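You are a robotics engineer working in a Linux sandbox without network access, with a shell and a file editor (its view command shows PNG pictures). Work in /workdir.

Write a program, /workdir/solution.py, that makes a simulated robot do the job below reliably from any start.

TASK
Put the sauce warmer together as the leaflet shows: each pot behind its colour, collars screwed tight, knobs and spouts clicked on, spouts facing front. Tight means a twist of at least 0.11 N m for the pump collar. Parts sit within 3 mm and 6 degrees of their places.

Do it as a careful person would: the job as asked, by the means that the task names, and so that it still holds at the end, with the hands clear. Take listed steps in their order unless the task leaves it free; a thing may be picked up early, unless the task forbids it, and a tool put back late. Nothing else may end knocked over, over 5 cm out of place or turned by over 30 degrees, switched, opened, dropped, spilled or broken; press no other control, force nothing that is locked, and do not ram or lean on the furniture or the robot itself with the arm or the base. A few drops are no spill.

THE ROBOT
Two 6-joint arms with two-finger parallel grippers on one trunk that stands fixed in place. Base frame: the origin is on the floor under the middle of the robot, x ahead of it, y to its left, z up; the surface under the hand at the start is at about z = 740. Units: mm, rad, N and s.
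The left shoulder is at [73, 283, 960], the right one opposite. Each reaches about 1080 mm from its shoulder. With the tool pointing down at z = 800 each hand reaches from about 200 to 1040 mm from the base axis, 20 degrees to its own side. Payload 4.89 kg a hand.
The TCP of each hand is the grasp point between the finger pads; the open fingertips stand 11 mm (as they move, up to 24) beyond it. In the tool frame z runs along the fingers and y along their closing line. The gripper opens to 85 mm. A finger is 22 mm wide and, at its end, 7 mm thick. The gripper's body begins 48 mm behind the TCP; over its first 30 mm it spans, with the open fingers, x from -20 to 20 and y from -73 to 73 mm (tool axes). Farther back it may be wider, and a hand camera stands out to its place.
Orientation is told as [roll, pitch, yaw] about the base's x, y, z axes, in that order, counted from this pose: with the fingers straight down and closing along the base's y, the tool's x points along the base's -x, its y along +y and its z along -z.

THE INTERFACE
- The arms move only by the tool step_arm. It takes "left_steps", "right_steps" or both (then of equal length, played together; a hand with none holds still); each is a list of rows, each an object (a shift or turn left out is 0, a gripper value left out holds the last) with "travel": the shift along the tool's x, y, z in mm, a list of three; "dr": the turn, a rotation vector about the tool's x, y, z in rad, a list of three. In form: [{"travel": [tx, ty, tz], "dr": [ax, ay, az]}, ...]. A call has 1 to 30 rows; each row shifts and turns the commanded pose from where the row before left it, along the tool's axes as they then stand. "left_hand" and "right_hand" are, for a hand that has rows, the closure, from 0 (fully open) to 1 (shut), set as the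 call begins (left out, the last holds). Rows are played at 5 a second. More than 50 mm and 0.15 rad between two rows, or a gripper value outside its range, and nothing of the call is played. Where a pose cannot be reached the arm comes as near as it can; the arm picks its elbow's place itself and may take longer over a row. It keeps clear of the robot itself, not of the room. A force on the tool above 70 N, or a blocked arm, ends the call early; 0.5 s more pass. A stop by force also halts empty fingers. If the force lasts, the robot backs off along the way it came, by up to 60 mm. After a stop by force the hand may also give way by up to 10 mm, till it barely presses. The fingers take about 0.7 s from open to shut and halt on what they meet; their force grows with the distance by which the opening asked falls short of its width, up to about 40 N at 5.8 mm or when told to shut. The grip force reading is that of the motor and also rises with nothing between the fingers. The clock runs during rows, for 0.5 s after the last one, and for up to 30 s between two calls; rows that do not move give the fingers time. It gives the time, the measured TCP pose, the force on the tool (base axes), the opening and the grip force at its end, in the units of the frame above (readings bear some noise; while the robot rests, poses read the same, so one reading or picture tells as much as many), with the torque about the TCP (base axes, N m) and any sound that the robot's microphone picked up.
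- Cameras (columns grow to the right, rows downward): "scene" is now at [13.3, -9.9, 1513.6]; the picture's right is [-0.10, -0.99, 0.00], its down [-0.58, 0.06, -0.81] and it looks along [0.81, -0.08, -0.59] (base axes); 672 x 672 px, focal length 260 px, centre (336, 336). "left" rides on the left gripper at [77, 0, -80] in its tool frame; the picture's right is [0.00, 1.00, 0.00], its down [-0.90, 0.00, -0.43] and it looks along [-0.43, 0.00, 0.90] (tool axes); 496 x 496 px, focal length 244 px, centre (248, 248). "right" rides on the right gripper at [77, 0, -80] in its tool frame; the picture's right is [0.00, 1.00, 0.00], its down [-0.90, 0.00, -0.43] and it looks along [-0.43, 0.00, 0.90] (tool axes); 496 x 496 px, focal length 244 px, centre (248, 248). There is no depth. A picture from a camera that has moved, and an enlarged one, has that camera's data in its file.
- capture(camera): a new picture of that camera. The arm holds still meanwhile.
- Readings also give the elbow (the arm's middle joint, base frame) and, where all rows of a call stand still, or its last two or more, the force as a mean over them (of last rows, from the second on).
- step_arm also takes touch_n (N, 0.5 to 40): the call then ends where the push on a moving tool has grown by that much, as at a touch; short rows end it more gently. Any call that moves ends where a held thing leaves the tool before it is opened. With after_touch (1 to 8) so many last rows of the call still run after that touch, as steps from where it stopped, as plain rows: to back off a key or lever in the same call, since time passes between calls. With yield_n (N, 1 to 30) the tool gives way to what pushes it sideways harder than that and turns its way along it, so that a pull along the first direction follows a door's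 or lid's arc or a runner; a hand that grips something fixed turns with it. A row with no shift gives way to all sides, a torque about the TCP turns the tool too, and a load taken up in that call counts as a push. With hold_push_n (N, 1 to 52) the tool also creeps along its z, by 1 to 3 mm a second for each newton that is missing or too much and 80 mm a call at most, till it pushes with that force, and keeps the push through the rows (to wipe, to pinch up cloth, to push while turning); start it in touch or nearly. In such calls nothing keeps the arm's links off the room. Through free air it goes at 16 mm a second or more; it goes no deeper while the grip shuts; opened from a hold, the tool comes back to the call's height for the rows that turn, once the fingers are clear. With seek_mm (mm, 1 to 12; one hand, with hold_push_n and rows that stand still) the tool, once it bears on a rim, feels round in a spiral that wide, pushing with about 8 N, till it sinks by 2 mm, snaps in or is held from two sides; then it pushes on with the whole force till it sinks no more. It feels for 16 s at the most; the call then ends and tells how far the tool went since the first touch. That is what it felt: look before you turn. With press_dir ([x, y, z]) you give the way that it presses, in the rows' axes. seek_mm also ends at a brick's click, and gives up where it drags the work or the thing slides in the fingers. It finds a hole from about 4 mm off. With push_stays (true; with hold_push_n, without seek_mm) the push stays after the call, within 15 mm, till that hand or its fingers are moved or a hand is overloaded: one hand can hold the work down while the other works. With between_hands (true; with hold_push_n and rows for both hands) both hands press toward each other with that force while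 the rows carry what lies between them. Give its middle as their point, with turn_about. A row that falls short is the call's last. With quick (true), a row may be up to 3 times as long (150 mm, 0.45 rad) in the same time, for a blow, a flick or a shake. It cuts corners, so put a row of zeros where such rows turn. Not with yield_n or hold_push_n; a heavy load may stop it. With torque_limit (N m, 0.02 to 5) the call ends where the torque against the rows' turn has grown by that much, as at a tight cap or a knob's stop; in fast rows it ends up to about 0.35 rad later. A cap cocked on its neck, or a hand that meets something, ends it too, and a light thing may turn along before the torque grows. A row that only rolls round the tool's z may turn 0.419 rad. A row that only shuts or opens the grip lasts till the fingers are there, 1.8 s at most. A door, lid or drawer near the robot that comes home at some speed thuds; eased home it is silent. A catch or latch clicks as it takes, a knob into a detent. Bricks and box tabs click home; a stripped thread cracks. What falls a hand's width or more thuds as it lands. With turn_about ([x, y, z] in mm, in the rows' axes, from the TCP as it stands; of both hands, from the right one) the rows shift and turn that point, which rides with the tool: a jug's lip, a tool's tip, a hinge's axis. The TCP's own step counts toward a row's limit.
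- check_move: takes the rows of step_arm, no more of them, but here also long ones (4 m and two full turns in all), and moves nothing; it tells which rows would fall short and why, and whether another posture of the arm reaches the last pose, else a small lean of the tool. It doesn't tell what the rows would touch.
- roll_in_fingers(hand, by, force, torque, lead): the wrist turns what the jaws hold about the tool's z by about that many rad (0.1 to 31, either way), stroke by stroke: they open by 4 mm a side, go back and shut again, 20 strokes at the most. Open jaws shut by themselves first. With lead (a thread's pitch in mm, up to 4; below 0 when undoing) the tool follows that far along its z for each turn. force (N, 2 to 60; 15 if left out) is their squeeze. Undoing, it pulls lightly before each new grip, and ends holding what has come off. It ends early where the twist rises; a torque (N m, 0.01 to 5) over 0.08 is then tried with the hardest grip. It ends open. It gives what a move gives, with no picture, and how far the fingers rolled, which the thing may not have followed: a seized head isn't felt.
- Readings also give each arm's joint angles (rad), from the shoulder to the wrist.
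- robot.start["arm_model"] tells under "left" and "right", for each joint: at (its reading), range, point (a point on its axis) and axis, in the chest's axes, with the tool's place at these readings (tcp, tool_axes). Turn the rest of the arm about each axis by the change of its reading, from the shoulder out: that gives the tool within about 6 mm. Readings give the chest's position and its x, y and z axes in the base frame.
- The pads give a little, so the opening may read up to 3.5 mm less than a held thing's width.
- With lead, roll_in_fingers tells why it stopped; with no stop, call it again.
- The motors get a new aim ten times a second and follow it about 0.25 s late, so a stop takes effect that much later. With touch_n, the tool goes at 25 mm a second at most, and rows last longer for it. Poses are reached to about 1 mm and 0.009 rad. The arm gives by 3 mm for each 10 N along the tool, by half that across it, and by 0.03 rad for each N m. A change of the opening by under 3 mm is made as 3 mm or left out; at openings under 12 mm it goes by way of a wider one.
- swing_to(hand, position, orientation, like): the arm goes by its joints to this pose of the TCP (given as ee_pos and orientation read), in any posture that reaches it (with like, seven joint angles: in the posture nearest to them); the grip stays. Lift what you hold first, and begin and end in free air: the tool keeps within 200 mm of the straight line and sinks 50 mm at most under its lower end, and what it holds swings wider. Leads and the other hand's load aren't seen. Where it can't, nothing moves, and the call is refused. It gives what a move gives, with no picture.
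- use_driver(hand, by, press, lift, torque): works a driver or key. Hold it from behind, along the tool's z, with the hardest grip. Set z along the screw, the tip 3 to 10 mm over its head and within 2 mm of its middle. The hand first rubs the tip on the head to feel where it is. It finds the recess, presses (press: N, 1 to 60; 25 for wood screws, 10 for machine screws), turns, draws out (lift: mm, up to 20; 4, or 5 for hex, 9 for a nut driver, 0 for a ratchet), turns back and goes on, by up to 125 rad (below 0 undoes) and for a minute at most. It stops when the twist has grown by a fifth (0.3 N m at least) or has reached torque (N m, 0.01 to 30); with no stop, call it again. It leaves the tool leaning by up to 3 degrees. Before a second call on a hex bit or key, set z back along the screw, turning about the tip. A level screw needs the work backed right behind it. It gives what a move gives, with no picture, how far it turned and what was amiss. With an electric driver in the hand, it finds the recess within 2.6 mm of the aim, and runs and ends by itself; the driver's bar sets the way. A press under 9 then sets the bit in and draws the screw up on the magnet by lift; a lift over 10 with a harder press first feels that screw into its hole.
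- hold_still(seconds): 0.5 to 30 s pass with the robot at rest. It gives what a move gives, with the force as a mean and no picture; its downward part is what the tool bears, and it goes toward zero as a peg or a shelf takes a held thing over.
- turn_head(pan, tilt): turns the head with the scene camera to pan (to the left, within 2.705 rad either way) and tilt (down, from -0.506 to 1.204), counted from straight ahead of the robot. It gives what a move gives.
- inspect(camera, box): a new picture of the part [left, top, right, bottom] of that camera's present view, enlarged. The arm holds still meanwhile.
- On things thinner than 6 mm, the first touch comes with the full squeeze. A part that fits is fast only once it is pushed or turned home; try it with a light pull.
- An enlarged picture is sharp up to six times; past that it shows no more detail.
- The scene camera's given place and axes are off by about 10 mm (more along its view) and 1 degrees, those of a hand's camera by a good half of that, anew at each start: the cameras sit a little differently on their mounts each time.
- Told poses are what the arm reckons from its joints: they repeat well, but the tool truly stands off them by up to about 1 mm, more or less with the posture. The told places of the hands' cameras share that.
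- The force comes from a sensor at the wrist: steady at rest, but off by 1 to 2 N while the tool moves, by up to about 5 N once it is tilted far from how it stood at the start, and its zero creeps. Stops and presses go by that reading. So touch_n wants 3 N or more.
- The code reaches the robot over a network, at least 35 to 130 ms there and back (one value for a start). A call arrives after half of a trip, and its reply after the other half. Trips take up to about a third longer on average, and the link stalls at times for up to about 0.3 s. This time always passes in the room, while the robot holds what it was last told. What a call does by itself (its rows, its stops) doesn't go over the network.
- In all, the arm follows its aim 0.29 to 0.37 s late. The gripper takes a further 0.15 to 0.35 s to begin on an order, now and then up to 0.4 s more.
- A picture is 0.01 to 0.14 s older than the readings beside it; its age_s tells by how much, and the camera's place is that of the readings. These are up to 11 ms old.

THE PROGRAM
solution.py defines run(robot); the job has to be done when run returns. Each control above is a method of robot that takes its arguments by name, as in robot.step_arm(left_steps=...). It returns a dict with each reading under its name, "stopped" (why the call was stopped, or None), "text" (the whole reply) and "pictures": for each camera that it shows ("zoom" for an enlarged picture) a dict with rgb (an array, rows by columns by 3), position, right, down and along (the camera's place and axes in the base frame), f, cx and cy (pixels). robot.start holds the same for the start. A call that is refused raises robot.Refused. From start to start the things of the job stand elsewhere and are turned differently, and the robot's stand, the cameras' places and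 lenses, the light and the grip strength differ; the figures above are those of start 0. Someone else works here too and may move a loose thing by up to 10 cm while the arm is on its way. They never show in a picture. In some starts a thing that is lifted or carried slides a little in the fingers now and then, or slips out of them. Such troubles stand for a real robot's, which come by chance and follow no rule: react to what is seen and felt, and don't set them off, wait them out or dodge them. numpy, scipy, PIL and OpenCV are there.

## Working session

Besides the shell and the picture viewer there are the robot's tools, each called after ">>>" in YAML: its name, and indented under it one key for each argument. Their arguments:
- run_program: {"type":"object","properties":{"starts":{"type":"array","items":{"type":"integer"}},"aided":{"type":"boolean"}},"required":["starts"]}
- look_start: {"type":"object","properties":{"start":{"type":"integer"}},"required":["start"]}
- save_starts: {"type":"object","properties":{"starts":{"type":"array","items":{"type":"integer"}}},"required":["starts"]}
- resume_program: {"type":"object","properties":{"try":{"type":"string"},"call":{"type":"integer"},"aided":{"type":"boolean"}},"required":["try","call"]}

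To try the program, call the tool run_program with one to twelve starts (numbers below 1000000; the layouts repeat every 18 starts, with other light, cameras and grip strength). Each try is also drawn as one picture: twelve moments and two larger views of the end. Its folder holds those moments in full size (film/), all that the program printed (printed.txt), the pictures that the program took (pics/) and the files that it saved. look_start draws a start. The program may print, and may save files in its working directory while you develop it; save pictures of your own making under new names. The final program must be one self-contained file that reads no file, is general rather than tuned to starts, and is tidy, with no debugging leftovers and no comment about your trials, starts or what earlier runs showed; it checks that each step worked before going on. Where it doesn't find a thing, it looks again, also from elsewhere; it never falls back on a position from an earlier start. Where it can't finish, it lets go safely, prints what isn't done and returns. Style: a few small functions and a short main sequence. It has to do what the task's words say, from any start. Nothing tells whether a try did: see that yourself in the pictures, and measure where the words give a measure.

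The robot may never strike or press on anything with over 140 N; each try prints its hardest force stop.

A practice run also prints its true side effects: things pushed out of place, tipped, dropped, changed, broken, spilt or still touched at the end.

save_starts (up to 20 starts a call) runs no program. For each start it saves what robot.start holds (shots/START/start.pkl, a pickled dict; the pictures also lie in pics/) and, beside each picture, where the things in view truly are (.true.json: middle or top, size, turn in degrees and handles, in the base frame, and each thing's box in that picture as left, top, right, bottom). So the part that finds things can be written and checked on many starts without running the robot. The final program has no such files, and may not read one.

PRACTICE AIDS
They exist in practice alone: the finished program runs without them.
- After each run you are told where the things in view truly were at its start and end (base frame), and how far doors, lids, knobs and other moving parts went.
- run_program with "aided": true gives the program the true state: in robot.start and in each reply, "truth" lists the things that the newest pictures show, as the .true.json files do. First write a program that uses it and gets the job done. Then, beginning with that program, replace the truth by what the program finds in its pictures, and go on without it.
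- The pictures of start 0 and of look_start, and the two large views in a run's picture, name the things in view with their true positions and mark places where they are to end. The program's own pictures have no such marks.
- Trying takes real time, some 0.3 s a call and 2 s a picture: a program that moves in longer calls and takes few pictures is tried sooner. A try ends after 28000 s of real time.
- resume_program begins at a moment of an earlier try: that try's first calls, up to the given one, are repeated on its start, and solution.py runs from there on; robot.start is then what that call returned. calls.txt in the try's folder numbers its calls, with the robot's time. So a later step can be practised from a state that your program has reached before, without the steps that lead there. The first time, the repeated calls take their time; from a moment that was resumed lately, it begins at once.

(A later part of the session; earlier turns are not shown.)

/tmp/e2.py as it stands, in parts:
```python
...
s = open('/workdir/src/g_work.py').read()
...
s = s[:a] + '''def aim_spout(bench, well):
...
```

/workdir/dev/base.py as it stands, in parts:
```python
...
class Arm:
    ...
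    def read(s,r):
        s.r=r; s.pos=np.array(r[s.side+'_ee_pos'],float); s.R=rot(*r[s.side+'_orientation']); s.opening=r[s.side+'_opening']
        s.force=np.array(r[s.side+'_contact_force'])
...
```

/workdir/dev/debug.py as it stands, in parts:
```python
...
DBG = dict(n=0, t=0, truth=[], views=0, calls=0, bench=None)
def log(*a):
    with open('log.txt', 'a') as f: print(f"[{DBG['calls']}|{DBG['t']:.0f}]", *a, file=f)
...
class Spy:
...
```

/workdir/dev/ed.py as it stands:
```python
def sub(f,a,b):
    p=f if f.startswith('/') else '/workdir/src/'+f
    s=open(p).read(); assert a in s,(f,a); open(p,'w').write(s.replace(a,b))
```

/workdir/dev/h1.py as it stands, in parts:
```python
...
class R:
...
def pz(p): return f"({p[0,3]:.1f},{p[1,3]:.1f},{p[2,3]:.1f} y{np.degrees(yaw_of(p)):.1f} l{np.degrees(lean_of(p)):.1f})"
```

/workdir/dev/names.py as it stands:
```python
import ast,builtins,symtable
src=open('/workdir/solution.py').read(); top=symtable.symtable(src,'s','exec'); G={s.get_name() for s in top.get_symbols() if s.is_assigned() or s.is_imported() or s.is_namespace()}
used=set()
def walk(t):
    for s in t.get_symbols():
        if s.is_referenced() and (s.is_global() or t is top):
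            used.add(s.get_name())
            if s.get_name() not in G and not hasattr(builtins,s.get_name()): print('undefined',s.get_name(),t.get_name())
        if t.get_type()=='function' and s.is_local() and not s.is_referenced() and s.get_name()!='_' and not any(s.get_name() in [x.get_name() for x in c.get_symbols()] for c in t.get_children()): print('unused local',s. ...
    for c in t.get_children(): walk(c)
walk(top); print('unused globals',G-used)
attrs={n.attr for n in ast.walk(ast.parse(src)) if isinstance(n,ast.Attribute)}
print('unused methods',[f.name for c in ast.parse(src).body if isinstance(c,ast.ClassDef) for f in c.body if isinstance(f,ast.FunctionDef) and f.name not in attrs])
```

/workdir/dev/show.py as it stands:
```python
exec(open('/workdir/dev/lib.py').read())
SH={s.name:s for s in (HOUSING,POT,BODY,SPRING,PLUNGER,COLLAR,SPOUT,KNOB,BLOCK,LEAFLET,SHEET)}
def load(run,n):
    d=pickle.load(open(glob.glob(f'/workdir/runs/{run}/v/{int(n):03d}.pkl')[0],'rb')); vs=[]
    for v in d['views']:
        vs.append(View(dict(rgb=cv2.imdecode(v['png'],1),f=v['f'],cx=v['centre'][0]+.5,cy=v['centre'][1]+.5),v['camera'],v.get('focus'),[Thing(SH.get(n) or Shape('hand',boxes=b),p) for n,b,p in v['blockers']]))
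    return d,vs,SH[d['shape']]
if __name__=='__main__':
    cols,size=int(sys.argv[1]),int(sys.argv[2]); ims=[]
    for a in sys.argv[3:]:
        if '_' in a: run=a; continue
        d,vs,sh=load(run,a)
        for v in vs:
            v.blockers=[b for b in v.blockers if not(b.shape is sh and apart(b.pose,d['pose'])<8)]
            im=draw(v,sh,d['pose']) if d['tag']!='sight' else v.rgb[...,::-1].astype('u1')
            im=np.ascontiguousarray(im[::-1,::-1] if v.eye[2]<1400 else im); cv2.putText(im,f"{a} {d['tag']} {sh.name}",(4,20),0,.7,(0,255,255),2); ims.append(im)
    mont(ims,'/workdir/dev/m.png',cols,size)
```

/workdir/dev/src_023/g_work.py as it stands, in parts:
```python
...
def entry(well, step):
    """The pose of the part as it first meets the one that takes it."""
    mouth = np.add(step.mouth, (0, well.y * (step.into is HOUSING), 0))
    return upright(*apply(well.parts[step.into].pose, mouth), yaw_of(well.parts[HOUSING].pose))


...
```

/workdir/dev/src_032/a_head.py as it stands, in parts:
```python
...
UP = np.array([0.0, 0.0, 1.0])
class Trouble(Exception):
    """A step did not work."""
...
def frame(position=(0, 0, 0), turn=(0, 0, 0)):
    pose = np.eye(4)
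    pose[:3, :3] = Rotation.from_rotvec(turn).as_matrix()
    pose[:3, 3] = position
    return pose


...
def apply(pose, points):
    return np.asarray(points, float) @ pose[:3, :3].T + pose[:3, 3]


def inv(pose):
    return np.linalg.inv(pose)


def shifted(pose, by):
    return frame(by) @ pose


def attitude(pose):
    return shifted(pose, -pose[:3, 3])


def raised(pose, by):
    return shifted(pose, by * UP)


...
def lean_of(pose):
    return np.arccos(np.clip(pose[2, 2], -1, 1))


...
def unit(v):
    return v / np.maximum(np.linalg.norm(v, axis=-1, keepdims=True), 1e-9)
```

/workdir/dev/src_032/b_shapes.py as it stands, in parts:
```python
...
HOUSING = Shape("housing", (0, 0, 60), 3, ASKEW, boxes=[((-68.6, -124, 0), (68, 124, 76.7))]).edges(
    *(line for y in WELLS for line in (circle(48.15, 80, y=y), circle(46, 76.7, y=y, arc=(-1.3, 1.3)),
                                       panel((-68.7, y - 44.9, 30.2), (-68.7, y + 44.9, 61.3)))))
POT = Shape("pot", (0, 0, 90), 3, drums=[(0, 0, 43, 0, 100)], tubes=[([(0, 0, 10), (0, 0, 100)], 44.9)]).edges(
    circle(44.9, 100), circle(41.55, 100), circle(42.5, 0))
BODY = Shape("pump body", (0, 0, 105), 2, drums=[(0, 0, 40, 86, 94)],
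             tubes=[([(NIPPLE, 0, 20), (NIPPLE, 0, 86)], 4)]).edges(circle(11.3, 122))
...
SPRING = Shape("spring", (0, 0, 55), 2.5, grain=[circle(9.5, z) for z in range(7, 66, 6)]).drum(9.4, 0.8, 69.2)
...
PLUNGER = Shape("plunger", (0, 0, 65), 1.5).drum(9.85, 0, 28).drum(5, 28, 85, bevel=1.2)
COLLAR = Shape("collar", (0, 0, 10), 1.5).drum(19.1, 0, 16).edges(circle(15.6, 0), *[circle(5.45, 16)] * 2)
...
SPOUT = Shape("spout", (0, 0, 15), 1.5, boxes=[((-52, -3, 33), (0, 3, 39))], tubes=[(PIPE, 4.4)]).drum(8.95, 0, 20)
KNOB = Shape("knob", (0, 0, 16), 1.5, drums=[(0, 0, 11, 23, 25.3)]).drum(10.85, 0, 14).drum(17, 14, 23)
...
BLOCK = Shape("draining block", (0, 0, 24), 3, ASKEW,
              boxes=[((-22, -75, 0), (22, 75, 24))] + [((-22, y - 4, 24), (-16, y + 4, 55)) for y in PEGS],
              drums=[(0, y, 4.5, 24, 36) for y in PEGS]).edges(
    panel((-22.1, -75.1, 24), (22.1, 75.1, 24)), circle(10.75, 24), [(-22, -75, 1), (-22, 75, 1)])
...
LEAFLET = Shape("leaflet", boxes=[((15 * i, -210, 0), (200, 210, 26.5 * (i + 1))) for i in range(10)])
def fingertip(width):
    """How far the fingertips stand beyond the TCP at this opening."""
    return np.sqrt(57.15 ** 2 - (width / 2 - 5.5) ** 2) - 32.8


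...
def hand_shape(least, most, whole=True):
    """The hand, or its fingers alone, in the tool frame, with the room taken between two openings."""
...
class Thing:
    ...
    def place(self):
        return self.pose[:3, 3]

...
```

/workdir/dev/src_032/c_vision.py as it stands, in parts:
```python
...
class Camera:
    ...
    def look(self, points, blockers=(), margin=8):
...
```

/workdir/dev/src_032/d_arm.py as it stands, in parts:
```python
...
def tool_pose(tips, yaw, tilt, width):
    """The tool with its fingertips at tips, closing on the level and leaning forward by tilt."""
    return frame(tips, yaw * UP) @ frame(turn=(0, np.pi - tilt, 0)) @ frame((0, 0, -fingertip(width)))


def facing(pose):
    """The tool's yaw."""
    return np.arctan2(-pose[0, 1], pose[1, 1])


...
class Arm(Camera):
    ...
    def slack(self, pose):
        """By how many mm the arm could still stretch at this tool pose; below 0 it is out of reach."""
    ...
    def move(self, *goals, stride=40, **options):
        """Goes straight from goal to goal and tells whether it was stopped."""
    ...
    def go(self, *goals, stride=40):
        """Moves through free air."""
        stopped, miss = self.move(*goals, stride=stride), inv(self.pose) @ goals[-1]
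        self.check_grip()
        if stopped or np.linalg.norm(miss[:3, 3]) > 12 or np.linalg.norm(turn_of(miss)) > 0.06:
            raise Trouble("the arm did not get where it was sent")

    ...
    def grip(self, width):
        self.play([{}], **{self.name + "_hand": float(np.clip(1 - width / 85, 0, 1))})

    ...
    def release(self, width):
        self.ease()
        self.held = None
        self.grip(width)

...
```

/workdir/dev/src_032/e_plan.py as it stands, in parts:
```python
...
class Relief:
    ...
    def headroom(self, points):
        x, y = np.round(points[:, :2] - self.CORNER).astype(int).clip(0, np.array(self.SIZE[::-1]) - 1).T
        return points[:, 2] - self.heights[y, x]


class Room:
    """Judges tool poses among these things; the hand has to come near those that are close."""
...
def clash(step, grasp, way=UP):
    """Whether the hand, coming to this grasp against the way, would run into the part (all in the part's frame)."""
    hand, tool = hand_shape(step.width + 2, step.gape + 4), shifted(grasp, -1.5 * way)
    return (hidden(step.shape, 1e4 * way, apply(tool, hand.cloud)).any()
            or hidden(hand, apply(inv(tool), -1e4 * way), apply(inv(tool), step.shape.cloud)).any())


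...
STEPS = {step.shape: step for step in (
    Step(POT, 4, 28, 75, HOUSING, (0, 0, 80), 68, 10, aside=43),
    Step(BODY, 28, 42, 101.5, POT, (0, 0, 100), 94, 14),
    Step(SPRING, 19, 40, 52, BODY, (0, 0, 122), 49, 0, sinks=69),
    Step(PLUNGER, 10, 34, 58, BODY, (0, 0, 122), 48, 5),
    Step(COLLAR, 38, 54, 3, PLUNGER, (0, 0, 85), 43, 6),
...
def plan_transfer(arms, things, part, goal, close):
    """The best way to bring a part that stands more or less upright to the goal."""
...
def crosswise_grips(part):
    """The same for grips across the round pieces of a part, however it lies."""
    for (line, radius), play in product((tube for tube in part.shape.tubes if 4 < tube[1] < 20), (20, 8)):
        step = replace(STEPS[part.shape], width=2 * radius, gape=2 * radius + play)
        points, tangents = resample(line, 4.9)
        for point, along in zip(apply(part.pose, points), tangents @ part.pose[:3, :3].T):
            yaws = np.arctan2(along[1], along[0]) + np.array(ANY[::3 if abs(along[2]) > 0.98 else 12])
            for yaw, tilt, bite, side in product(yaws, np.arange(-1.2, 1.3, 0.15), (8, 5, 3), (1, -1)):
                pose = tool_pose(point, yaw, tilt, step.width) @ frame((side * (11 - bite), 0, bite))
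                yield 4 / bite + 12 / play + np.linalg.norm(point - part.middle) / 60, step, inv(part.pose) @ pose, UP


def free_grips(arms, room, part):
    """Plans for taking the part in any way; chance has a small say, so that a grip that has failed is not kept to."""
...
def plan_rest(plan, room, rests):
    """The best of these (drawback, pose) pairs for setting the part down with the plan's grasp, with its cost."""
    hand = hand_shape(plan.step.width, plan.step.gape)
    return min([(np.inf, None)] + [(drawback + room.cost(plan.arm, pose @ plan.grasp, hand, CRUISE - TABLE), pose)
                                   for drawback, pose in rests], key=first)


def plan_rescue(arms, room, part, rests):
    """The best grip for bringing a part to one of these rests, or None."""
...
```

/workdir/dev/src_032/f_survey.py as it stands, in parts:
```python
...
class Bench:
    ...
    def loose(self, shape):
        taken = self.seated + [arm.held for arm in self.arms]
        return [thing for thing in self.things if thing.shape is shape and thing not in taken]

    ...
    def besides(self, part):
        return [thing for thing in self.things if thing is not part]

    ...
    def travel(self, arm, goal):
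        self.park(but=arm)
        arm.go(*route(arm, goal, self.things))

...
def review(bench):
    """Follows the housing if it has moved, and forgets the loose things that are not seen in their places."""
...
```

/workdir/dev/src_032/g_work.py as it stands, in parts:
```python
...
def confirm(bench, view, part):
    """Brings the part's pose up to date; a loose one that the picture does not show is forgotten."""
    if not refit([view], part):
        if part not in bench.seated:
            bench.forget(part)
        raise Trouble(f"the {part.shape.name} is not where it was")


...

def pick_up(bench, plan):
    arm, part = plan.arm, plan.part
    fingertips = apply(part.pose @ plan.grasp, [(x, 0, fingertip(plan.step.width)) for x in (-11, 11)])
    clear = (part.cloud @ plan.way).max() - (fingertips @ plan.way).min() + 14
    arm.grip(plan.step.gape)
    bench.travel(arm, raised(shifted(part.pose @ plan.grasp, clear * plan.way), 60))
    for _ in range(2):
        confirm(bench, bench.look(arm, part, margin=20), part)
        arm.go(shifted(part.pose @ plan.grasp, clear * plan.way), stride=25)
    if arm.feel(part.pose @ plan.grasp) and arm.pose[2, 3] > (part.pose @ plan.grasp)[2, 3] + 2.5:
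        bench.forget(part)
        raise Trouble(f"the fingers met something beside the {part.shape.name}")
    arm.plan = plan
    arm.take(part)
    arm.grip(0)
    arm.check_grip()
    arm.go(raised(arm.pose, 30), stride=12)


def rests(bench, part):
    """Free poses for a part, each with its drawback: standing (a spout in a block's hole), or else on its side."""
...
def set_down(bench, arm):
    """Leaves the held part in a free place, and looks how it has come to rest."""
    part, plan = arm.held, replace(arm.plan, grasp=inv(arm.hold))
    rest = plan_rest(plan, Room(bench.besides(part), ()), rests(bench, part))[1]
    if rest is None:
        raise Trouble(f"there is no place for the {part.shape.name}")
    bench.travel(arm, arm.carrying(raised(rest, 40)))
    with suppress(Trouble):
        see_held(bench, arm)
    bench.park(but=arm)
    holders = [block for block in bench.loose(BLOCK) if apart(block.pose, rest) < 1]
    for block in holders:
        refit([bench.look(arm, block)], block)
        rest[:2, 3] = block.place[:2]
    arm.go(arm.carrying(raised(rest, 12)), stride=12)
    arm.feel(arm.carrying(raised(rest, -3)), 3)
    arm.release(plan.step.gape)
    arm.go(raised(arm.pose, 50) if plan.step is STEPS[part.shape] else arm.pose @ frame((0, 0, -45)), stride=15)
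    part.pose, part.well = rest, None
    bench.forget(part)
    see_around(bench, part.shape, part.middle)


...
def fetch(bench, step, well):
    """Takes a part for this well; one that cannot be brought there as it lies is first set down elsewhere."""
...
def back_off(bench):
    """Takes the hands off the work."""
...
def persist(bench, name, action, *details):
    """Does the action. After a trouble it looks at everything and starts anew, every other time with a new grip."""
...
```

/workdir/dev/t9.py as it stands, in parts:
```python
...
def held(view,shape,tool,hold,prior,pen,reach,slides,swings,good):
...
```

```bash
cd /workdir; cat > /tmp/e1.py <<'EOF'
exec(open('/workdir/dev/ed.py').read())
sub('g_work.py','''def pick_up(bench, plan):
    arm, part = plan.arm, plan.part
    fingertips = apply(part.pose @ plan.grasp, [(x, 0, fingertip(plan.step.width)) for x in (-11, 11)])
    clear = (part.cloud @ plan.way).max() - (fingertips @ plan.way).min() + 14
    arm.grip(plan.step.gape)
    bench.travel(arm, raised(shifted(part.pose @ plan.grasp, clear * plan.way), 60))
    for _ in range(2):
        confirm(bench, bench.look(arm, part, margin=20), part)
        arm.go(shifted(part.pose @ plan.grasp, clear * plan.way), stride=25)
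''','''def withdrawn(plan, way):
    """The tool pose of the plan's grip, drawn back along the way until the fingertips are past the whole part."""
    tool = plan.part.pose @ plan.grasp
    fingertips = apply(tool, [(x, 0, fingertip(plan.step.width)) for x in (-11, 11)])
    return shifted(tool, ((plan.part.cloud @ way).max() - (fingertips @ way).min() + 14) * way)


def pick_up(bench, plan):
    arm, part = plan.arm, plan.part
    arm.grip(plan.step.gape)
    bench.travel(arm, raised(withdrawn(plan, plan.way), 60))
    for _ in range(2):
        confirm(bench, bench.look(arm, part, margin=20), part)
        arm.go(withdrawn(plan, plan.way), stride=25)
''')
sub('g_work.py','''    arm.release(plan.step.gape)
    arm.go(raised(arm.pose, 50) if plan.step is STEPS[part.shape] else arm.pose @ frame((0, 0, -45)), stride=15)
    part.pose, part.well = rest, None
''','''    arm.release(plan.step.gape)
    usual = plan.step is STEPS[part.shape]
    arm.go(raised(arm.pose, 50) if usual else withdrawn(replace(plan, grasp=inv(arm.hold)), -arm.pose[:3, 2]), stride=15)
    part.pose, part.well = rest, None
''')
sub('e_plan.py','''    """The same for grips across the round pieces of a part, however it lies."""
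    for (line, radius), play in product((tube for tube in part.shape.tubes if 4 < tube[1] < 20), (20, 8)):
''','''    """The same for grips across the part's round pieces, however it lies; rolled round them a hand reaches farther."""
    tubes = [tube for tube in part.shape.tubes if 4 < tube[1] < 20]
    for (line, radius), play, roll in product(tubes, (20, 8), (0, 0.6)):
''')
sub('e_plan.py','''            for yaw, tilt, bite, side in product(yaws, np.arange(-1.2, 1.3, 0.15), (8, 5, 3), (1, -1)):
                pose = tool_pose(point, yaw, tilt, step.width) @ frame((side * (11 - bite), 0, bite))
                yield 4 / bite + 12 / play + np.linalg.norm(point - part.middle) / 60, step, inv(part.pose) @ pose, UP
''','''            spot = inv(part.pose) @ frame(point, -roll * along[1] * along)
            flaw = roll + 12 / play + np.linalg.norm(point - part.middle) / 60
            for yaw, tilt, bite, side in product(yaws, np.arange(-1.2, 1.3, 0.15), (8, 5, 3), (1, -1)):
                grasp = spot @ tool_pose((0, 0, 0), yaw, tilt, step.width) @ frame((side * (11 - bite), 0, bite))
                yield flaw + 4 / bite, step, grasp, UP
'''.replace('spot','centre'))
EOF
python3 /tmp/e1.py; dev/build.sh; cat dev/h1.py; cat > dev/i7.py <<'EOF'
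exec(open('/workdir/dev/h1.py').read())
out,things,places=pickle.load(open('/tmp/s124.pkl','rb'))
SH={s.name:s for s in (HOUSING,POT,BODY,SPRING,PLUNGER,COLLAR,SPOUT,KNOB,BLOCK,LEAFLET)}
for k,pose in out.items():
    b=Bench.__new__(Bench); b.arms=[Arm(R(),'left'),Arm(R(),'right')]; b.lost=[]; b.wells=[]
    b.things=[Thing(SH[n],p) for n,p in things]; b.places=places
    part=Thing(BODY,pose); b.things.append(part)
    print(k,pz(pose),pose[:3,2],part.middle)
    t0=time.time(); room=Room(b.besides(part),()); g=list(free_grips(b.arms,room,part)); print('grips',len(g),time.time()-t0)
    plan=plan_rescue(b.arms,room,part,rests(b,part)); print(time.time()-t0)
    if plan:
        tool=part.pose@plan.grasp; c,rest=plan_rest(plan,room,rests(b,part))
        print(plan.arm.name,plan.cost,plan.step.gape,tool.round(2),'slack',plan.arm.slack(tool),'rest',c,pz(rest),(rest@plan.grasp).round(2),sep='\n')
EOF
OMP_NUM_THREADS=1 python3 dev/i7.py
```

```text
1747 solution.py
import sys; sys.argv=sys.argv[:1]+sys.argv[1:]
src=open('/workdir/dev/show.py').read().split("if __name__")[0]; exec(src)
class R:
    def __init__(s,n=0): s.start=pickle.load(open(f'/workdir/shots/{n}/start.pkl','rb'))
def bench_from(views,state=None):
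    b=Bench.__new__(Bench); b.arms=[Arm(R(),'left'),Arm(R(),'right')]; b.lost=[]
    b.things=[t for t in views[0].blockers if t.shape.name!='hand']
    for v in views[1:]: v.blockers=b.things+[t for t in v.blockers if t.shape.name=='hand']
    b.housing=[t for t in b.things if t.shape is HOUSING][0]
    b.wells=[Well('l',60,{i:t for i,t in enumerate(b.things) if apart(t.pose,b.housing.pose)<70})]
    if state:
        s=pickle.load(open(state,'rb')); b.places=s['places']
        for a,m in zip(b.arms,s['mounts']): a.mount=m
    return b
def pz(p): return f"({p[0,3]:.1f},{p[1,3]:.1f},{p[2,3]:.1f} y{np.degrees(yaw_of(p)):.1f} l{np.degrees(lean_of(p)):.1f})"
181 (1070.6,425.0,763.2 y96.5 l76.2) [-0.   1.   0.2] [1069.8  491.3  784.2]
grips 0 11.299767017364502
21.69791269302368
195 (1066.4,424.8,761.3 y97.7 l76.7) [-0.   1.   0.2] [1066.6  491.3  781.7]
grips 0 11.16364049911499
23.190975427627563
```

```bash
cd /workdir; cat > dev/i8.py <<'EOF'
exec(open('/workdir/dev/h1.py').read())
from collections import Counter
out,things,places=pickle.load(open('/tmp/s124.pkl','rb'))
SH={s.name:s for s in (HOUSING,POT,BODY,SPRING,PLUNGER,COLLAR,SPOUT,KNOB,BLOCK,LEAFLET)}
pose=out['195']
b=Bench.__new__(Bench); b.arms=[Arm(R(),'left'),Arm(R(),'right')]; b.lost=[]; b.wells=[]
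b.things=[Thing(SH[n],p) for n,p in things]; b.places=places
part=Thing(BODY,pose); b.things.append(part)
room=Room(b.besides(part),()); arm=b.arms[0]; C=Counter(); best=[]
for flaw,step,grasp,way in crosswise_grips(part):
    p=part.pose@grasp; hand=hand_shape(step.gape,step.gape)
    tilt=np.pi-lean_of(p)
    if tilt>1.25: C['tilt']+=1; continue
    s=min(arm.slack(p),arm.slack(raised(p,135))); h=room.tight.headroom(apply(p,hand.cloud)).min()
    cl=clash(step,grasp,way@part.pose[:3,:3]) if h>=0 else None
    C[(abs(p[2,1])>0.1,s>=0,h>=0,cl)]+=1
    if h>=0 and not cl: best.append((round(s,1),round(p[2,1],2),round(tilt,2),round(facing(p),2),p[:3,3].round()))
for k in C: print(k,C[k])
for x in sorted(best,key=first,reverse=True)[:10]: print(x)
EOF
OMP_NUM_THREADS=1 python3 dev/i8.py
```

```text
(np.False_, np.False_, np.True_, np.True_) 4658
(np.False_, np.False_, np.False_, None) 2348
(np.False_, np.False_, np.True_, np.False_) 1970
(np.True_, np.False_, np.False_, None) 1533
(np.True_, np.False_, np.True_, np.True_) 3239
(np.True_, np.True_, np.True_, np.True_) 3522
(np.True_, np.True_, np.False_, None) 154
tilt 528
(np.float64(-108.3), np.float64(0.0), np.float64(0.75), np.float64(1.58), array([1066.,  473.,  785.]))
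(np.float64(-108.3), np.float64(0.0), np.float64(0.75), np.float64(1.58), array([1066.,  473.,  785.]))
(np.float64(-108.4), np.float64(0.0), np.float64(0.75), np.float64(1.58), array([1066.,  474.,  787.]))
(np.float64(-108.4), np.float64(0.0), np.float64(0.75), np.float64(1.58), array([1066.,  476.,  788.]))
(np.float64(-108.4), np.float64(0.0), np.float64(0.75), np.float64(1.58), array([1066.,  474.,  787.]))
(np.float64(-108.4), np.float64(0.0), np.float64(0.75), np.float64(1.58), array([1066.,  476.,  788.]))
(np.float64(-108.8), np.float64(0.0), np.float64(0.75), np.float64(1.58), array([1066.,  468.,  784.]))
(np.float64(-108.8), np.float64(0.0), np.float64(0.75), np.float64(1.58), array([1066.,  471.,  787.]))
(np.float64(-108.8), np.float64(0.0), np.float64(0.75), np.float64(1.58), array([1066.,  468.,  784.]))
(np.float64(-108.8), np.float64(0.0), np.float64(0.75), np.float64(1.58), array([1066.,  471.,  787.]))
```

```bash
cd /workdir; cat > /tmp/e2.py <<'EOF'
exec(open('/workdir/dev/ed.py').read())
sub('e_plan.py','''            centre = inv(part.pose) @ frame(point, -roll * along[1] * along)
''','''            centre = frame(point, -roll * along[1] * along)
''')
sub('e_plan.py','''                grasp = centre @ tool_pose((0, 0, 0), yaw, tilt, step.width) @ frame((side * (11 - bite), 0, bite))
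                yield flaw + 4 / bite, step, grasp, UP
''','''                pose = centre @ tool_pose((0, 0, 0), yaw, tilt, step.width) @ frame((side * (11 - bite), 0, bite))
                yield flaw + 4 / bite, step, inv(part.pose) @ pose, centre[:3, 2]
''')
EOF
python3 /tmp/e2.py; dev/build.sh; OMP_NUM_THREADS=1 python3 dev/i7.py
```

```text
1747 solution.py
181 (1070.6,425.0,763.2 y96.5 l76.2) [-0.   1.   0.2] [1069.8  491.3  784.2]
grips 1448 13.808175086975098
27.867746114730835
left
4.073216048326455
48
[[  -0.2   -0.8    0.5 1061. ]
 [  -1.     0.1   -0.2  545.5]
 [   0.1   -0.5   -0.8  804.3]
 [   0.     0.     0.     1. ]]
slack
12.418303628923582
rest
3.3120179441214064
(917.8,-120.0,740.0 y30.0 l0.0)
[[  -0.4    0.1    0.9  904.6]
 [   0.1    1.    -0.1 -118. ]
 [  -0.9    0.    -0.4  867. ]
 [   0.     0.     0.     1. ]]
195 (1066.4,424.8,761.3 y97.7 l76.7) [-0.   1.   0.2] [1066.6  491.3  781.7]
grips 1484 13.260919094085693
26.361576318740845
left
3.887104029646567
48
[[  -0.2   -0.8    0.5 1058.3]
 [  -1.     0.1   -0.2  545.6]
 [   0.1   -0.5   -0.8  801.5]
 [   0.     0.     0.     1. ]]
slack
14.787636967305048
rest
3.3115013603200665
(917.8,-120.0,740.0 y30.0 l0.0)
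[[  -0.4    0.2    0.9  904.6]
 [   0.1    1.    -0.2 -117.5]
 [  -0.9    0.    -0.4  866.9]
 [   0.     0.     0.     1. ]]
```

```bash
cd /workdir; cat dev/debug.py; cat dev/x_nat.py; awk 'length>120{print FILENAME": "FNR}' src/*.py; nproc; free -m
```

```text
# ================================================================ development wrapper (not part of the final program)
import time, pickle, traceback, os, re, sys
np.set_printoptions(precision=2, suppress=True, linewidth=200)
DBG = dict(n=0, t=0, truth=[], views=0, calls=0, bench=None)
def log(*a):
    with open('log.txt', 'a') as f: print(f"[{DBG['calls']}|{DBG['t']:.0f}]", *a, file=f)
def pz(p): return f"({p[0,3]:.1f},{p[1,3]:.1f},{p[2,3]:.1f} y{np.degrees(yaw_of(p)):.1f} l{np.degrees(lean_of(p)):.1f})"
KEYS = {'housing': 'housing', 'pot': ' pot', 'pump body': 'body', 'spring': 'spring', 'plunger': 'plunger', 'collar': 'collar', 'spout': 'spout', 'knob': 'knob'}
def truth_of(shape, pose):
    ts = [t for t in DBG['truth'] if KEYS.get(shape.name, '?') in t['name']]
    if not ts: return ''
    c = apply(pose, (-25.5 if shape is SPOUT else 0, 0, shape.cloud[:, 2].max() / 2)); pose = frame((0, 0, c[2]))
    t = min(ts, key=lambda t: np.linalg.norm(c[:2] - t['centre'][:2]))
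    return f" | T d({c[0]-t['centre'][0]:.1f},{c[1]-t['centre'][1]:.1f},{pose[2,3]-t['centre'][2]:.1f}) y{(t['yaw']+270)%360-180:.0f} l{t['tilt']}"
class Spy:
    def __init__(s, robot): s.robot = robot; s.start = robot.start; s.Refused = robot.Refused
    def __getattr__(s, name):
        def call(**kw):
            r = getattr(s.robot, name)(**kw); DBG['calls'] += 1; DBG['t'] = r.get('time_s', DBG['t'])
            if r.get('truth'): DBG['truth'] = r['truth']
            if DBG['t'] > DBG.get('cap', 2400): raise SystemExit('time cap')
            if name == 'step_arm':
                side = 'left' if 'left_steps' in kw else 'right'
                extra = [l[:260] for l in r['text'].split('\n') if not l.startswith(('left_', 'right_', 'chest', 'time_s', 'head pan', 'left joints', 'right joints', 'stops so far: 0'))]
                extra = '; '.join(extra).split('; the commanded')[0].replace('the force on the tool changed by as much as was asked', 'TOUCH')
                opts = {k: (round(v, 2) if isinstance(v, float) else v) for k, v in kw.items() if not k.endswith('_steps') and not isinstance(v, list)}
                log('   .', side[0], len(kw[side + '_steps']), *(f'{k.split("_")[-1 if "hand" in k else 0]}={v}' for k, v in opts.items()), r[side + '_ee_pos'], 'F', r[side + '_contact_force'], 'M', r[side + '_moment'][2], 'w', r[side + '_opening'], extra)
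            return r
        return call
def keep(views, shape, guess, pose, tag):
    DBG['views'] += 1
    d = dict(tag=tag, shape=shape.name, guess=guess, pose=pose, views=[dict(png=cv2.imencode('.png', v.rgb.astype('u1'))[1], f=v.f, centre=v.centre, camera=v.camera, focus=v.focus,
        blockers=[(b.shape.name, b.shape.boxes if b.shape.name == 'hand' else None, b.pose) for b in v.blockers]) for v in views])
    os.makedirs('v', exist_ok=True); pickle.dump(d, open(f"v/{DBG['views']:03d}.pkl", 'wb')); return DBG['views']
_fit = fit
def fit(views, shape, guess, slack, reach=3.0, mount_slack=None):
    q, pose = _fit(views, shape, guess, slack, reach, mount_slack)
    DBG.setdefault('fits', []).append((q, [copy.copy(v) for v in views], guess, pose))
    for v in DBG['fits'][-1][1]: v.blockers = list(v.blockers)
    DBG['fits'] = DBG['fits'][-60:]
    if mount_slack is not None and reach == 2: log('calib', keep(views, shape, guess, pose, 'calib'), pz(pose), f'q{q:.2f}', truth_of(shape, pose))
    return q, pose
import copy
def traced(name, thing_of):
    inner = globals()[name]
    def outer(*a, **k):
        DBG['fits'] = []; thing = thing_of(*a); before = thing.pose.copy()
        r = None
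        try: r = inner(*a, **k); return r
        finally:
            if DBG['fits']:
                q, views, guess, pose = max(DBG['fits'], key=lambda f: f[0])
                if name == 'fit_held' and r: q, pose = r
                if name == 'refit' and r: pose = thing.pose
                log(' ', name.replace('fit_held', 'see_held' + '2' * (len(views) > 1)), thing.shape.name, keep(views, thing.shape, before, pose, name), pz(pose), 'moved', pose[:3, 3] - before[:3, 3], f'q{q:.2f}', truth_of(thing.shape, pose))
    globals()[name] = outer
traced('refit', lambda views, thing, *a: thing); traced('fit_held', lambda views, arm, *a: arm.held)
def announced(name, text):
    inner = globals()[name]
    def outer(*a, **k):
        log('>', name, text(*a, **k))
        try: return inner(*a, **k)
        except Trouble as t:
            if not hasattr(t, 'seen'): log('!!! TROUBLE', t); t.seen = 1
            raise
    globals()[name] = outer
def _install(b, step, well):
    if DBG.get('last') != (step.shape, well.name): DBG['last'] = (step.shape, well.name); save_state(b, step, well)
    return f'{step.shape.name} {well.name}'
def save_state(b, step, well):
    pickle.dump(dict(things=[(t.shape.name, t.pose, t.clicked, [w.name for w in b.wells if t in w.parts.values()]) for t in b.things], mounts=[a.mount for a in b.arms], biases=[a.bias for a in b.arms], places=b.places, head=b.head.camera,
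        calls=DBG['calls'], step=step.shape.name, well=well.name), open(f"state_{DBG['calls']}.pkl", 'wb'))
announced('install', _install)
for _n in ('survey', 'review', 'back_off', 'press_knob', 'aim_spout', 'see_in_place', 'find_hidden', 'set_down', 'see_nipple', 'take_stock'): announced(_n, lambda *a, **k: '')
def dump_truth(tag):
    for t in DBG['truth']: log('   TRUTH', tag, t['name'], t['centre'], t['foot_top_z'], 'y', t['yaw'], 'l', t['tilt'])
_review = review
def review(bench):
    DBG['reviews'] = DBG.get('reviews', 0) + 1
    if DBG['reviews'] > DBG.get('most', 7): raise SystemError('enough')
    bench.park(); r = bench.head.robot.capture(camera='scene'); dump_truth('review'); _review(bench)
_orient = orient
def orient(view, pose):
    r = _orient(view, pose); _, _, g, w = match_edges(view, OUTLET, r, 1.0); log('  orient', pz(r), f'turned {np.degrees(wrap(yaw_of(r)-yaw_of(pose))):.0f} support {np.sum(np.sqrt(w) * np.exp(-g ** 2)):.0f} of {len(g)}'); return r
announced('pick_up', lambda b, p: f'{p.arm.name} cost {p.cost:.1f} tilt {np.arccos(min(1,-p.grasp[2,2])):.2f} world {np.arcsin(-(p.part.pose@p.grasp)[2,0]):.2f} w{p.step.width:.0f} at {apply(p.grasp,(0,0,24)).round()} yaw {facing(p.part.pose@p.grasp):.2f} spin {p.spin if p.spin is None else round(p.spin, 2)} {pz(p.part.pose)}')
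announced('lay_hold', lambda b, w, a, p, g: p.shape.name)
announced('stroke', lambda b, w, s, low, by, *a, **k: f'{s.name} by {by:.2f} {k.get("limit","")}')
_gather = gather
def gather(bench, sights, shape):
    before = list(bench.things); DBG['sure'] = []
    if DBG.get('sights') is not sights: DBG['sights'] = sights; log('sights', [keep([v], shape, upright(*v.focus), upright(*v.focus), 'sight') for v in sights])
    _gather(bench, sights, shape)
    log('gather', shape.name, *(pz(t.pose) for t in bench.things if t not in before), [round(float(s), 2) for s, _ in distinct(DBG['sure'], 20)[:4]])
_best_fit, _see_around = best_fit, see_around
def best_fit(bench, views, parts):
    r = _best_fit(bench, views, parts); DBG['best'] = (views, *r); return r
def see_around(bench, shape, point):
    n, t0 = len(bench.things), time.time(); _see_around(bench, shape, point); views, sure, part = DBG['best']
    pose = part.pose if part else upright(*point[:2])
    log('  see_around', shape.name, keep(views, shape, upright(*point[:2]), pose, 'see_around'), 'at', point[:2].round(), pz(pose), f'sure {sure:.2f}', 'noted' if len(bench.things) > n else 'NO', f'{time.time()-t0:.0f}s', truth_of(shape, pose))
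_sightings = sightings
def sightings(*a):
    r = _sightings(*a); DBG['sure'] += r; return r
_Bench = Bench
def Bench(robot):
    DBG['bench'] = _Bench(robot); return DBG['bench']
_run = run
def run(robot):
    try: _run(Spy(robot))
    except BaseException: log('!!! CRASH', traceback.format_exc()); raise
    r = DBG['bench'].head.robot.capture(camera='scene'); dump_truth('end'); log('END')
_find_leaflet = find_leaflet
def find_leaflet(bench):
    DBG['fits'] = []; _find_leaflet(bench); p = bench.things[-1].pose
    log('leaflet', keep(DBG['fits'][-1][1], SHEET, p, p, 'leaflet'), pz(p), [round(f[0], 2) for f in DBG['fits']])
_plan_nudge = plan_nudge
def plan_nudge(arms, things, part):
    log('> nudge', pz(part.pose)); arm, s, e = _plan_nudge(arms, things, part)
    log('  nudge', arm.name, apply(s, (0, 0, 24)).round(), (e - s)[:3, 3].round(), f'facing {facing(s):.2f} tilt {np.pi - lean_of(s):.2f}'); return arm, s, e
_unlikeness = unlikeness
def unlikeness(bench, pot, well):
    r = _unlikeness(bench, pot, well); log('unlikeness', pz(pot.pose), well.name, round(float(r), 2)); return r
DBG['most'] = 12; DBG['cap'] = 3200; DBG['blind'] = int(np.random.default_rng().choice([0, 0, 0, 1, 2]))
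_spot = spot
def spot(view, shape, centre, half):
    r = _spot(view, shape, centre, half)
    if shape is HOUSING and half == 300:
        log('housing', keep([view], shape, r[0][1], r[0][1], 'housing'), pz(r[0][1]), [round(float(s), 2) for s, _ in r], 'blind', DBG['blind'])
        if DBG['blind'] > 0: DBG['blind'] -= 1; return [(0, r[0][1])]
    return r
src/g_work.py: 109
2
               total        used        free      shared  buff/cache   available
Mem:            3984         371        3467          13         416        3613
Swap:              0           0           0
```

```bash
cd /workdir; cat > /tmp/e3.py <<'EOF'
exec(open('/workdir/dev/ed.py').read())
sub('g_work.py','''    usual = plan.step is STEPS[part.shape]
    arm.go(raised(arm.pose, 50) if usual else withdrawn(replace(plan, grasp=inv(arm.hold)), -arm.pose[:3, 2]), stride=15)
''','''    plan.grasp = inv(arm.hold)
    arm.go(raised(arm.pose, 50) if plan.step is STEPS[part.shape] else withdrawn(plan, -arm.pose[:3, 2]), stride=15)
''')
EOF
python3 /tmp/e3.py; cat > dev/x_body.py <<'EOF'
RNG = np.random.default_rng(); DBG['most'] = 30; DBG['cap'] = 2900; T0 = time.time()
_note = Arm.note
def note(self, reply):
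    _note(self, reply)
    if time.time() - T0 > 19 * 60: log('WALL'); raise SystemExit('wall')
Arm.note = note
_cross = crosswise_grips
def crosswise_grips(part):
    g = list(_cross(part)); r = [x for x in g if x[3][2] < 0.95]
    return r if r and DBG['rolled'] else g
def choose(bench, step, well):
    if not bench.loose(BODY): raise Trouble('no body')
    part = max(bench.loose(BODY), key=lambda p: lean_of(p.pose) + 0.001 * p.place[1] * DBG['side'])
    return plan_transfer(bench.arms, bench.things, part, raised(entry(well, step), -step.depth), well.parts.values())
def get(bench):
    if not bench.carrier: fetch(bench, STEPS[BODY], bench.wells[0])
def run(robot):
    try:
        bench = Bench(Spy(robot)); persist(bench, 'survey', survey); DBG['side'] = RNG.choice([-1, 1])
        for w in bench.wells: w.parts[POT] = Thing(POT, raised(entry(w, STEPS[POT]), -68))
        for i in range(6):
            DBG['rolled'] = RNG.random() < 0.6; log('ROUND', i, 'rolled', DBG['rolled'])
            persist(bench, 'body', get); arm = bench.carrier; log('HAVE IT')
            away = np.array([1, 0.3 * np.sign(arm.pose[1, 3]) * RNG.uniform(-3, 0), 0]) if arm.pose[0, 3] < 850 else np.array([0.1, -np.sign(arm.pose[1, 3]), 0])
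            arm.move(frame(arm.pose[:3, 3] + 15 * UP, 0.5 * np.cross(UP, unit(away))) @ attitude(arm.pose))
            log('DROP', pz(arm.held.pose)); arm.grip(60); arm.grip(0)
            arm.held.pose = arm.held.pose; back_off(bench); review(bench)
    except BaseException: log('!!! CRASH', traceback.format_exc())
EOF
dev/build.sh dev/x_body.py; python3 dev/names.py | grep -v "^unused local"; awk 'length>120{print FILENAME": "FNR}' src/*.py
```

```text
1775 solution.py
unused globals {'re', 'sys'}
unused methods ['__getattr__']
```

>>> run_program:
  starts: [2,5,14,16]
  aided: true

```text
start 2: the program ran to its end; ended at 837 s after 356 calls; force stops 0; side effects: warmer pump on the floor; picture: runs/035_start2/film.png
truly, at the start (base frame, mm): sauce warmer housing middle [808.0, 70.0, 780.0], turned -89.0 degrees; brown sauce pot middle [894.0, -138.0, 790.0], turned -91.0 degrees; pump body middle [890.0, 508.0, 801.0], turned 148.0 degrees; pump spring middle [696.0, 259.0, 775.0], turned 17.0 degrees; plunger middle [775.0, 321.0, 786.0], turned -72.0 degrees; orange sauce pot middle [900.0, 326.0, 790.0], turned -98.0 degrees; pump body middle [968.0, -256.0, 801.0], turned 172.0 degrees; pump spring middle [612.0, -82.0, 775.0], turned -117.0 degrees; plunger middle [746.0, -159.0, 786.0], turned -97.0 degrees; pump collar middle [701.0, 74.0, 748.0], turned -93.0 degrees; spout middle [735.0, 363.0, 785.0], turned -72.0 degrees; pump knob middle [633.0, 205.0, 753.0], turned 11.0 degrees; pump collar middle [648.0, 4.0, 748.0], turned -100.0 degrees; spout middle [715.0, -208.0, 785.0], turned -97.0 degrees; pump knob middle [671.0, -63.0, 753.0], turned -119.0 degrees; draining block middle [775.0, 321.0, 768.0], turned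 -72.0 degrees
truly, at the end (base frame, mm): sauce warmer housing middle [808.0, 70.0, 780.0], turned -89.0 degrees; brown sauce pot middle [883.0, -104.0, 790.0], turned -94.0 degrees; pump body middle [349.0, 914.0, 38.0], turned -65.0 degrees; pump spring middle [696.0, 259.0, 775.0], turned 17.0 degrees; plunger middle [775.0, 321.0, 786.0], turned -72.0 degrees; orange sauce pot middle [900.0, 326.0, 790.0], turned -98.0 degrees; pump body middle [848.0, -223.0, 778.0], turned -173.0 degrees; pump spring middle [612.0, -82.0, 775.0], turned -117.0 degrees; plunger middle [746.0, -159.0, 786.0], turned -97.0 degrees; pump collar middle [701.0, 74.0, 748.0], turned -93.0 degrees; spout middle [735.0, 363.0, 785.0], turned -72.0 degrees; pump knob middle [633.0, 205.0, 753.0], turned 11.0 degrees; pump collar middle [648.0, 4.0, 748.0], turned -100.0 degrees; spout middle [715.0, -208.0, 785.0], turned -97.0 degrees; pump knob middle [671.0, -63.0, 753.0], turned -119.0 degrees; draining block middle [746.0, -159.0, 768.0], turned -97.0 degrees

start 5: the program ran to its end; ended at 760 s after 408 calls; force stops 0; side effects: none; picture: runs/035_start5/film.png
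truly, at the start (base frame, mm): sauce warmer housing middle [822.0, 74.0, 780.0], turned -84.0 degrees; brown sauce pot middle [834.0, -163.0, 790.0], turned -82.0 degrees; pump body middle [930.0, 479.0, 801.0], turned 6.0 degrees; pump spring middle [640.0, 46.0, 775.0], turned -142.0 degrees; plunger middle [775.0, 388.0, 786.0], turned -88.0 degrees; orange sauce pot middle [884.0, 344.0, 790.0], turned -80.0 degrees; pump body middle [979.0, -290.0, 801.0], turned -53.0 degrees; pump spring middle [780.0, -274.0, 775.0], turned -154.0 degrees; plunger middle [726.0, -201.0, 786.0], turned -93.0 degrees; pump collar middle [673.0, 102.0, 748.0], turned -100.0 degrees; spout middle [747.0, 439.0, 785.0], turned -88.0 degrees; pump knob middle [627.0, 213.0, 753.0], turned -99.0 degrees; pump collar middle [698.0, 18.0, 748.0], turned -79.0 degrees; spout middle [697.0, -251.0, 785.0], turned -93.0 degrees; pump knob middle [692.0, -80.0, 753.0], turned -95.0 degrees; draining block middle [726.0, -201.0, 768.0], turned -93.0 degrees
truly, at the end (base frame, mm): sauce warmer housing middle [822.0, 74.0, 780.0], turned -84.0 degrees; brown sauce pot middle [834.0, -163.0, 790.0], turned -82.0 degrees; pump body middle [870.0, 429.0, 778.0], turned -16.0 degrees; pump spring middle [640.0, 46.0, 775.0], turned -142.0 degrees; plunger middle [775.0, 388.0, 786.0], turned -88.0 degrees; orange sauce pot middle [883.0, 298.0, 790.0], turned -75.0 degrees; pump body middle [979.0, -290.0, 801.0], turned -53.0 degrees; pump spring middle [780.0, -274.0, 775.0], turned -154.0 degrees; plunger middle [726.0, -201.0, 786.0], turned -93.0 degrees; pump collar middle [673.0, 102.0, 748.0], turned -100.0 degrees; spout middle [747.0, 439.0, 785.0], turned -88.0 degrees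; pump knob middle [627.0, 213.0, 753.0], turned -99.0 degrees; pump collar middle [698.0, 18.0, 748.0], turned -79.0 degrees; spout middle [697.0, -251.0, 785.0], turned -93.0 degrees; pump knob middle [692.0, -80.0, 753.0], turned -95.0 degrees; draining block middle [775.0, 388.0, 768.0], turned -88.0 degrees
Trouble with body: the fingers do not hold the pump body.
Trouble with body: the fingers do not hold the pump body.

start 14: the program ran to its end; ended at 869 s after 363 calls; force stops 0; side effects: warmer pump on the floor; picture: runs/035_start14/film.png
truly, at the start (base frame, mm): sauce warmer housing middle [847.0, -24.0, 780.0], turned -90.0 degrees; brown sauce pot middle [887.0, -246.0, 790.0], turned -94.0 degrees; pump body middle [698.0, 430.0, 801.0], turned -119.0 degrees; pump spring middle [837.0, 351.0, 775.0], turned 122.0 degrees; plunger middle [768.0, 232.0, 786.0], turned -79.0 degrees; orange sauce pot middle [903.0, 225.0, 790.0], turned -71.0 degrees; pump body middle [882.0, -377.0, 801.0], turned 25.0 degrees; pump spring middle [738.0, -163.0, 775.0], turned -58.0 degrees; plunger middle [751.0, -313.0, 786.0], turned -99.0 degrees; pump collar middle [708.0, 20.0, 748.0], turned -74.0 degrees; spout middle [733.0, 278.0, 785.0], turned -79.0 degrees; pump knob middle [630.0, 137.0, 753.0], turned -36.0 degrees; pump collar middle [796.0, -187.0, 748.0], turned -89.0 degrees; spout middle [717.0, -360.0, 785.0], turned -99.0 degrees; pump knob middle [632.0, -133.0, 753.0], turned -67.0 degrees; draining block middle [768.0, 232.0, 768.0], turned -79.0 degrees
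truly, at the end (base frame, mm): sauce warmer housing middle [847.0, -24.0, 780.0], turned -90.0 degrees; brown sauce pot middle [889.0, -193.0, 790.0], turned -80.0 degrees; pump body middle [1000.0, 723.0, 58.0], turned -19.0 degrees; pump spring middle [837.0, 351.0, 775.0], turned 122.0 degrees; plunger middle [768.0, 232.0, 786.0], turned -79.0 degrees; orange sauce pot middle [903.0, 225.0, 790.0], turned -71.0 degrees; pump body middle [948.0, -278.0, 798.0], turned -51.0 degrees; pump spring middle [738.0, -163.0, 775.0], turned -58.0 degrees; plunger middle [751.0, -313.0, 786.0], turned -99.0 degrees; pump collar middle [708.0, 20.0, 748.0], turned -74.0 degrees; spout middle [733.0, 278.0, 785.0], turned -79.0 degrees; pump knob middle [630.0, 137.0, 753.0], turned -36.0 degrees; pump collar middle [796.0, -187.0, 748.0], turned -89.0 degrees; spout middle [717.0, -360.0, 785.0], turned -99.0 degrees; pump knob middle [632.0, -133.0, 753.0], turned -67.0 degrees

start 16: the program ran to its end; ended at 672 s after 404 calls; force stops 0; side effects: none; picture: runs/035_start16/film.png
truly, at the start (base frame, mm): sauce warmer housing middle [872.0, 90.0, 780.0], turned -90.0 degrees; brown sauce pot middle [881.0, -105.0, 790.0], turned -78.0 degrees; pump body middle [968.0, 502.0, 801.0], turned -68.0 degrees; pump spring middle [895.0, 246.0, 775.0], turned -24.0 degrees; plunger middle [817.0, 329.0, 786.0], turned -95.0 degrees; orange sauce pot middle [922.0, 334.0, 790.0], turned -98.0 degrees; pump body middle [917.0, -270.0, 801.0], turned 34.0 degrees; pump spring middle [765.0, -296.0, 775.0], turned 41.0 degrees; plunger middle [753.0, -176.0, 786.0], turned -101.0 degrees; pump collar middle [705.0, 184.0, 748.0], turned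 52.0 degrees; spout middle [796.0, 383.0, 785.0], turned -95.0 degrees; pump knob middle [722.0, 292.0, 753.0], turned 159.0 degrees; pump collar middle [734.0, 66.0, 748.0], turned -97.0 degrees; spout middle [718.0, -223.0, 785.0], turned -101.0 degrees; pump knob middle [688.0, 4.0, 753.0], turned -89.0 degrees; draining block middle [753.0, -176.0, 768.0], turned -101.0 degrees
truly, at the end (base frame, mm): sauce warmer housing middle [872.0, 90.0, 780.0], turned -90.0 degrees; brown sauce pot middle [881.0, -105.0, 790.0], turned -78.0 degrees; pump body middle [968.0, 502.0, 801.0], turned -68.0 degrees; pump spring middle [895.0, 246.0, 775.0], turned -24.0 degrees; plunger middle [817.0, 329.0, 786.0], turned -95.0 degrees; orange sauce pot middle [922.0, 334.0, 790.0], turned -98.0 degrees; pump body middle [847.0, -246.0, 777.0], turned -146.0 degrees; pump spring middle [765.0, -296.0, 775.0], turned 41.0 degrees; plunger middle [753.0, -176.0, 786.0], turned -101.0 degrees; pump collar middle [705.0, 184.0, 748.0], turned 52.0 degrees; spout middle [796.0, 383.0, 785.0], turned -95.0 degrees; pump knob middle [722.0, 292.0, 753.0], turned 159.0 degrees; pump collar middle [734.0, 66.0, 748.0], turned -97.0 degrees; spout middle [718.0, -223.0, 785.0], turned -101.0 degrees; pump knob middle [688.0, 4.0, 753.0], turned -89.0 degrees; draining block middle [753.0, -176.0, 768.0], turned -101.0 degrees
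Trouble with body: the fingers met something beside the pump body.
Trouble with body: the fingers do not hold the pump body.
Trouble with body: the fingers do not hold the pump body.
Trouble with body: the fingers do not hold the pump body.
Trouble with body: the fingers do not hold the pump body.
Trouble with body: the fingers do not hold the pump body.
Trouble with body: the fingers do not hold the pump body.
Trouble with body: the fingers do not hold the pump body.
```

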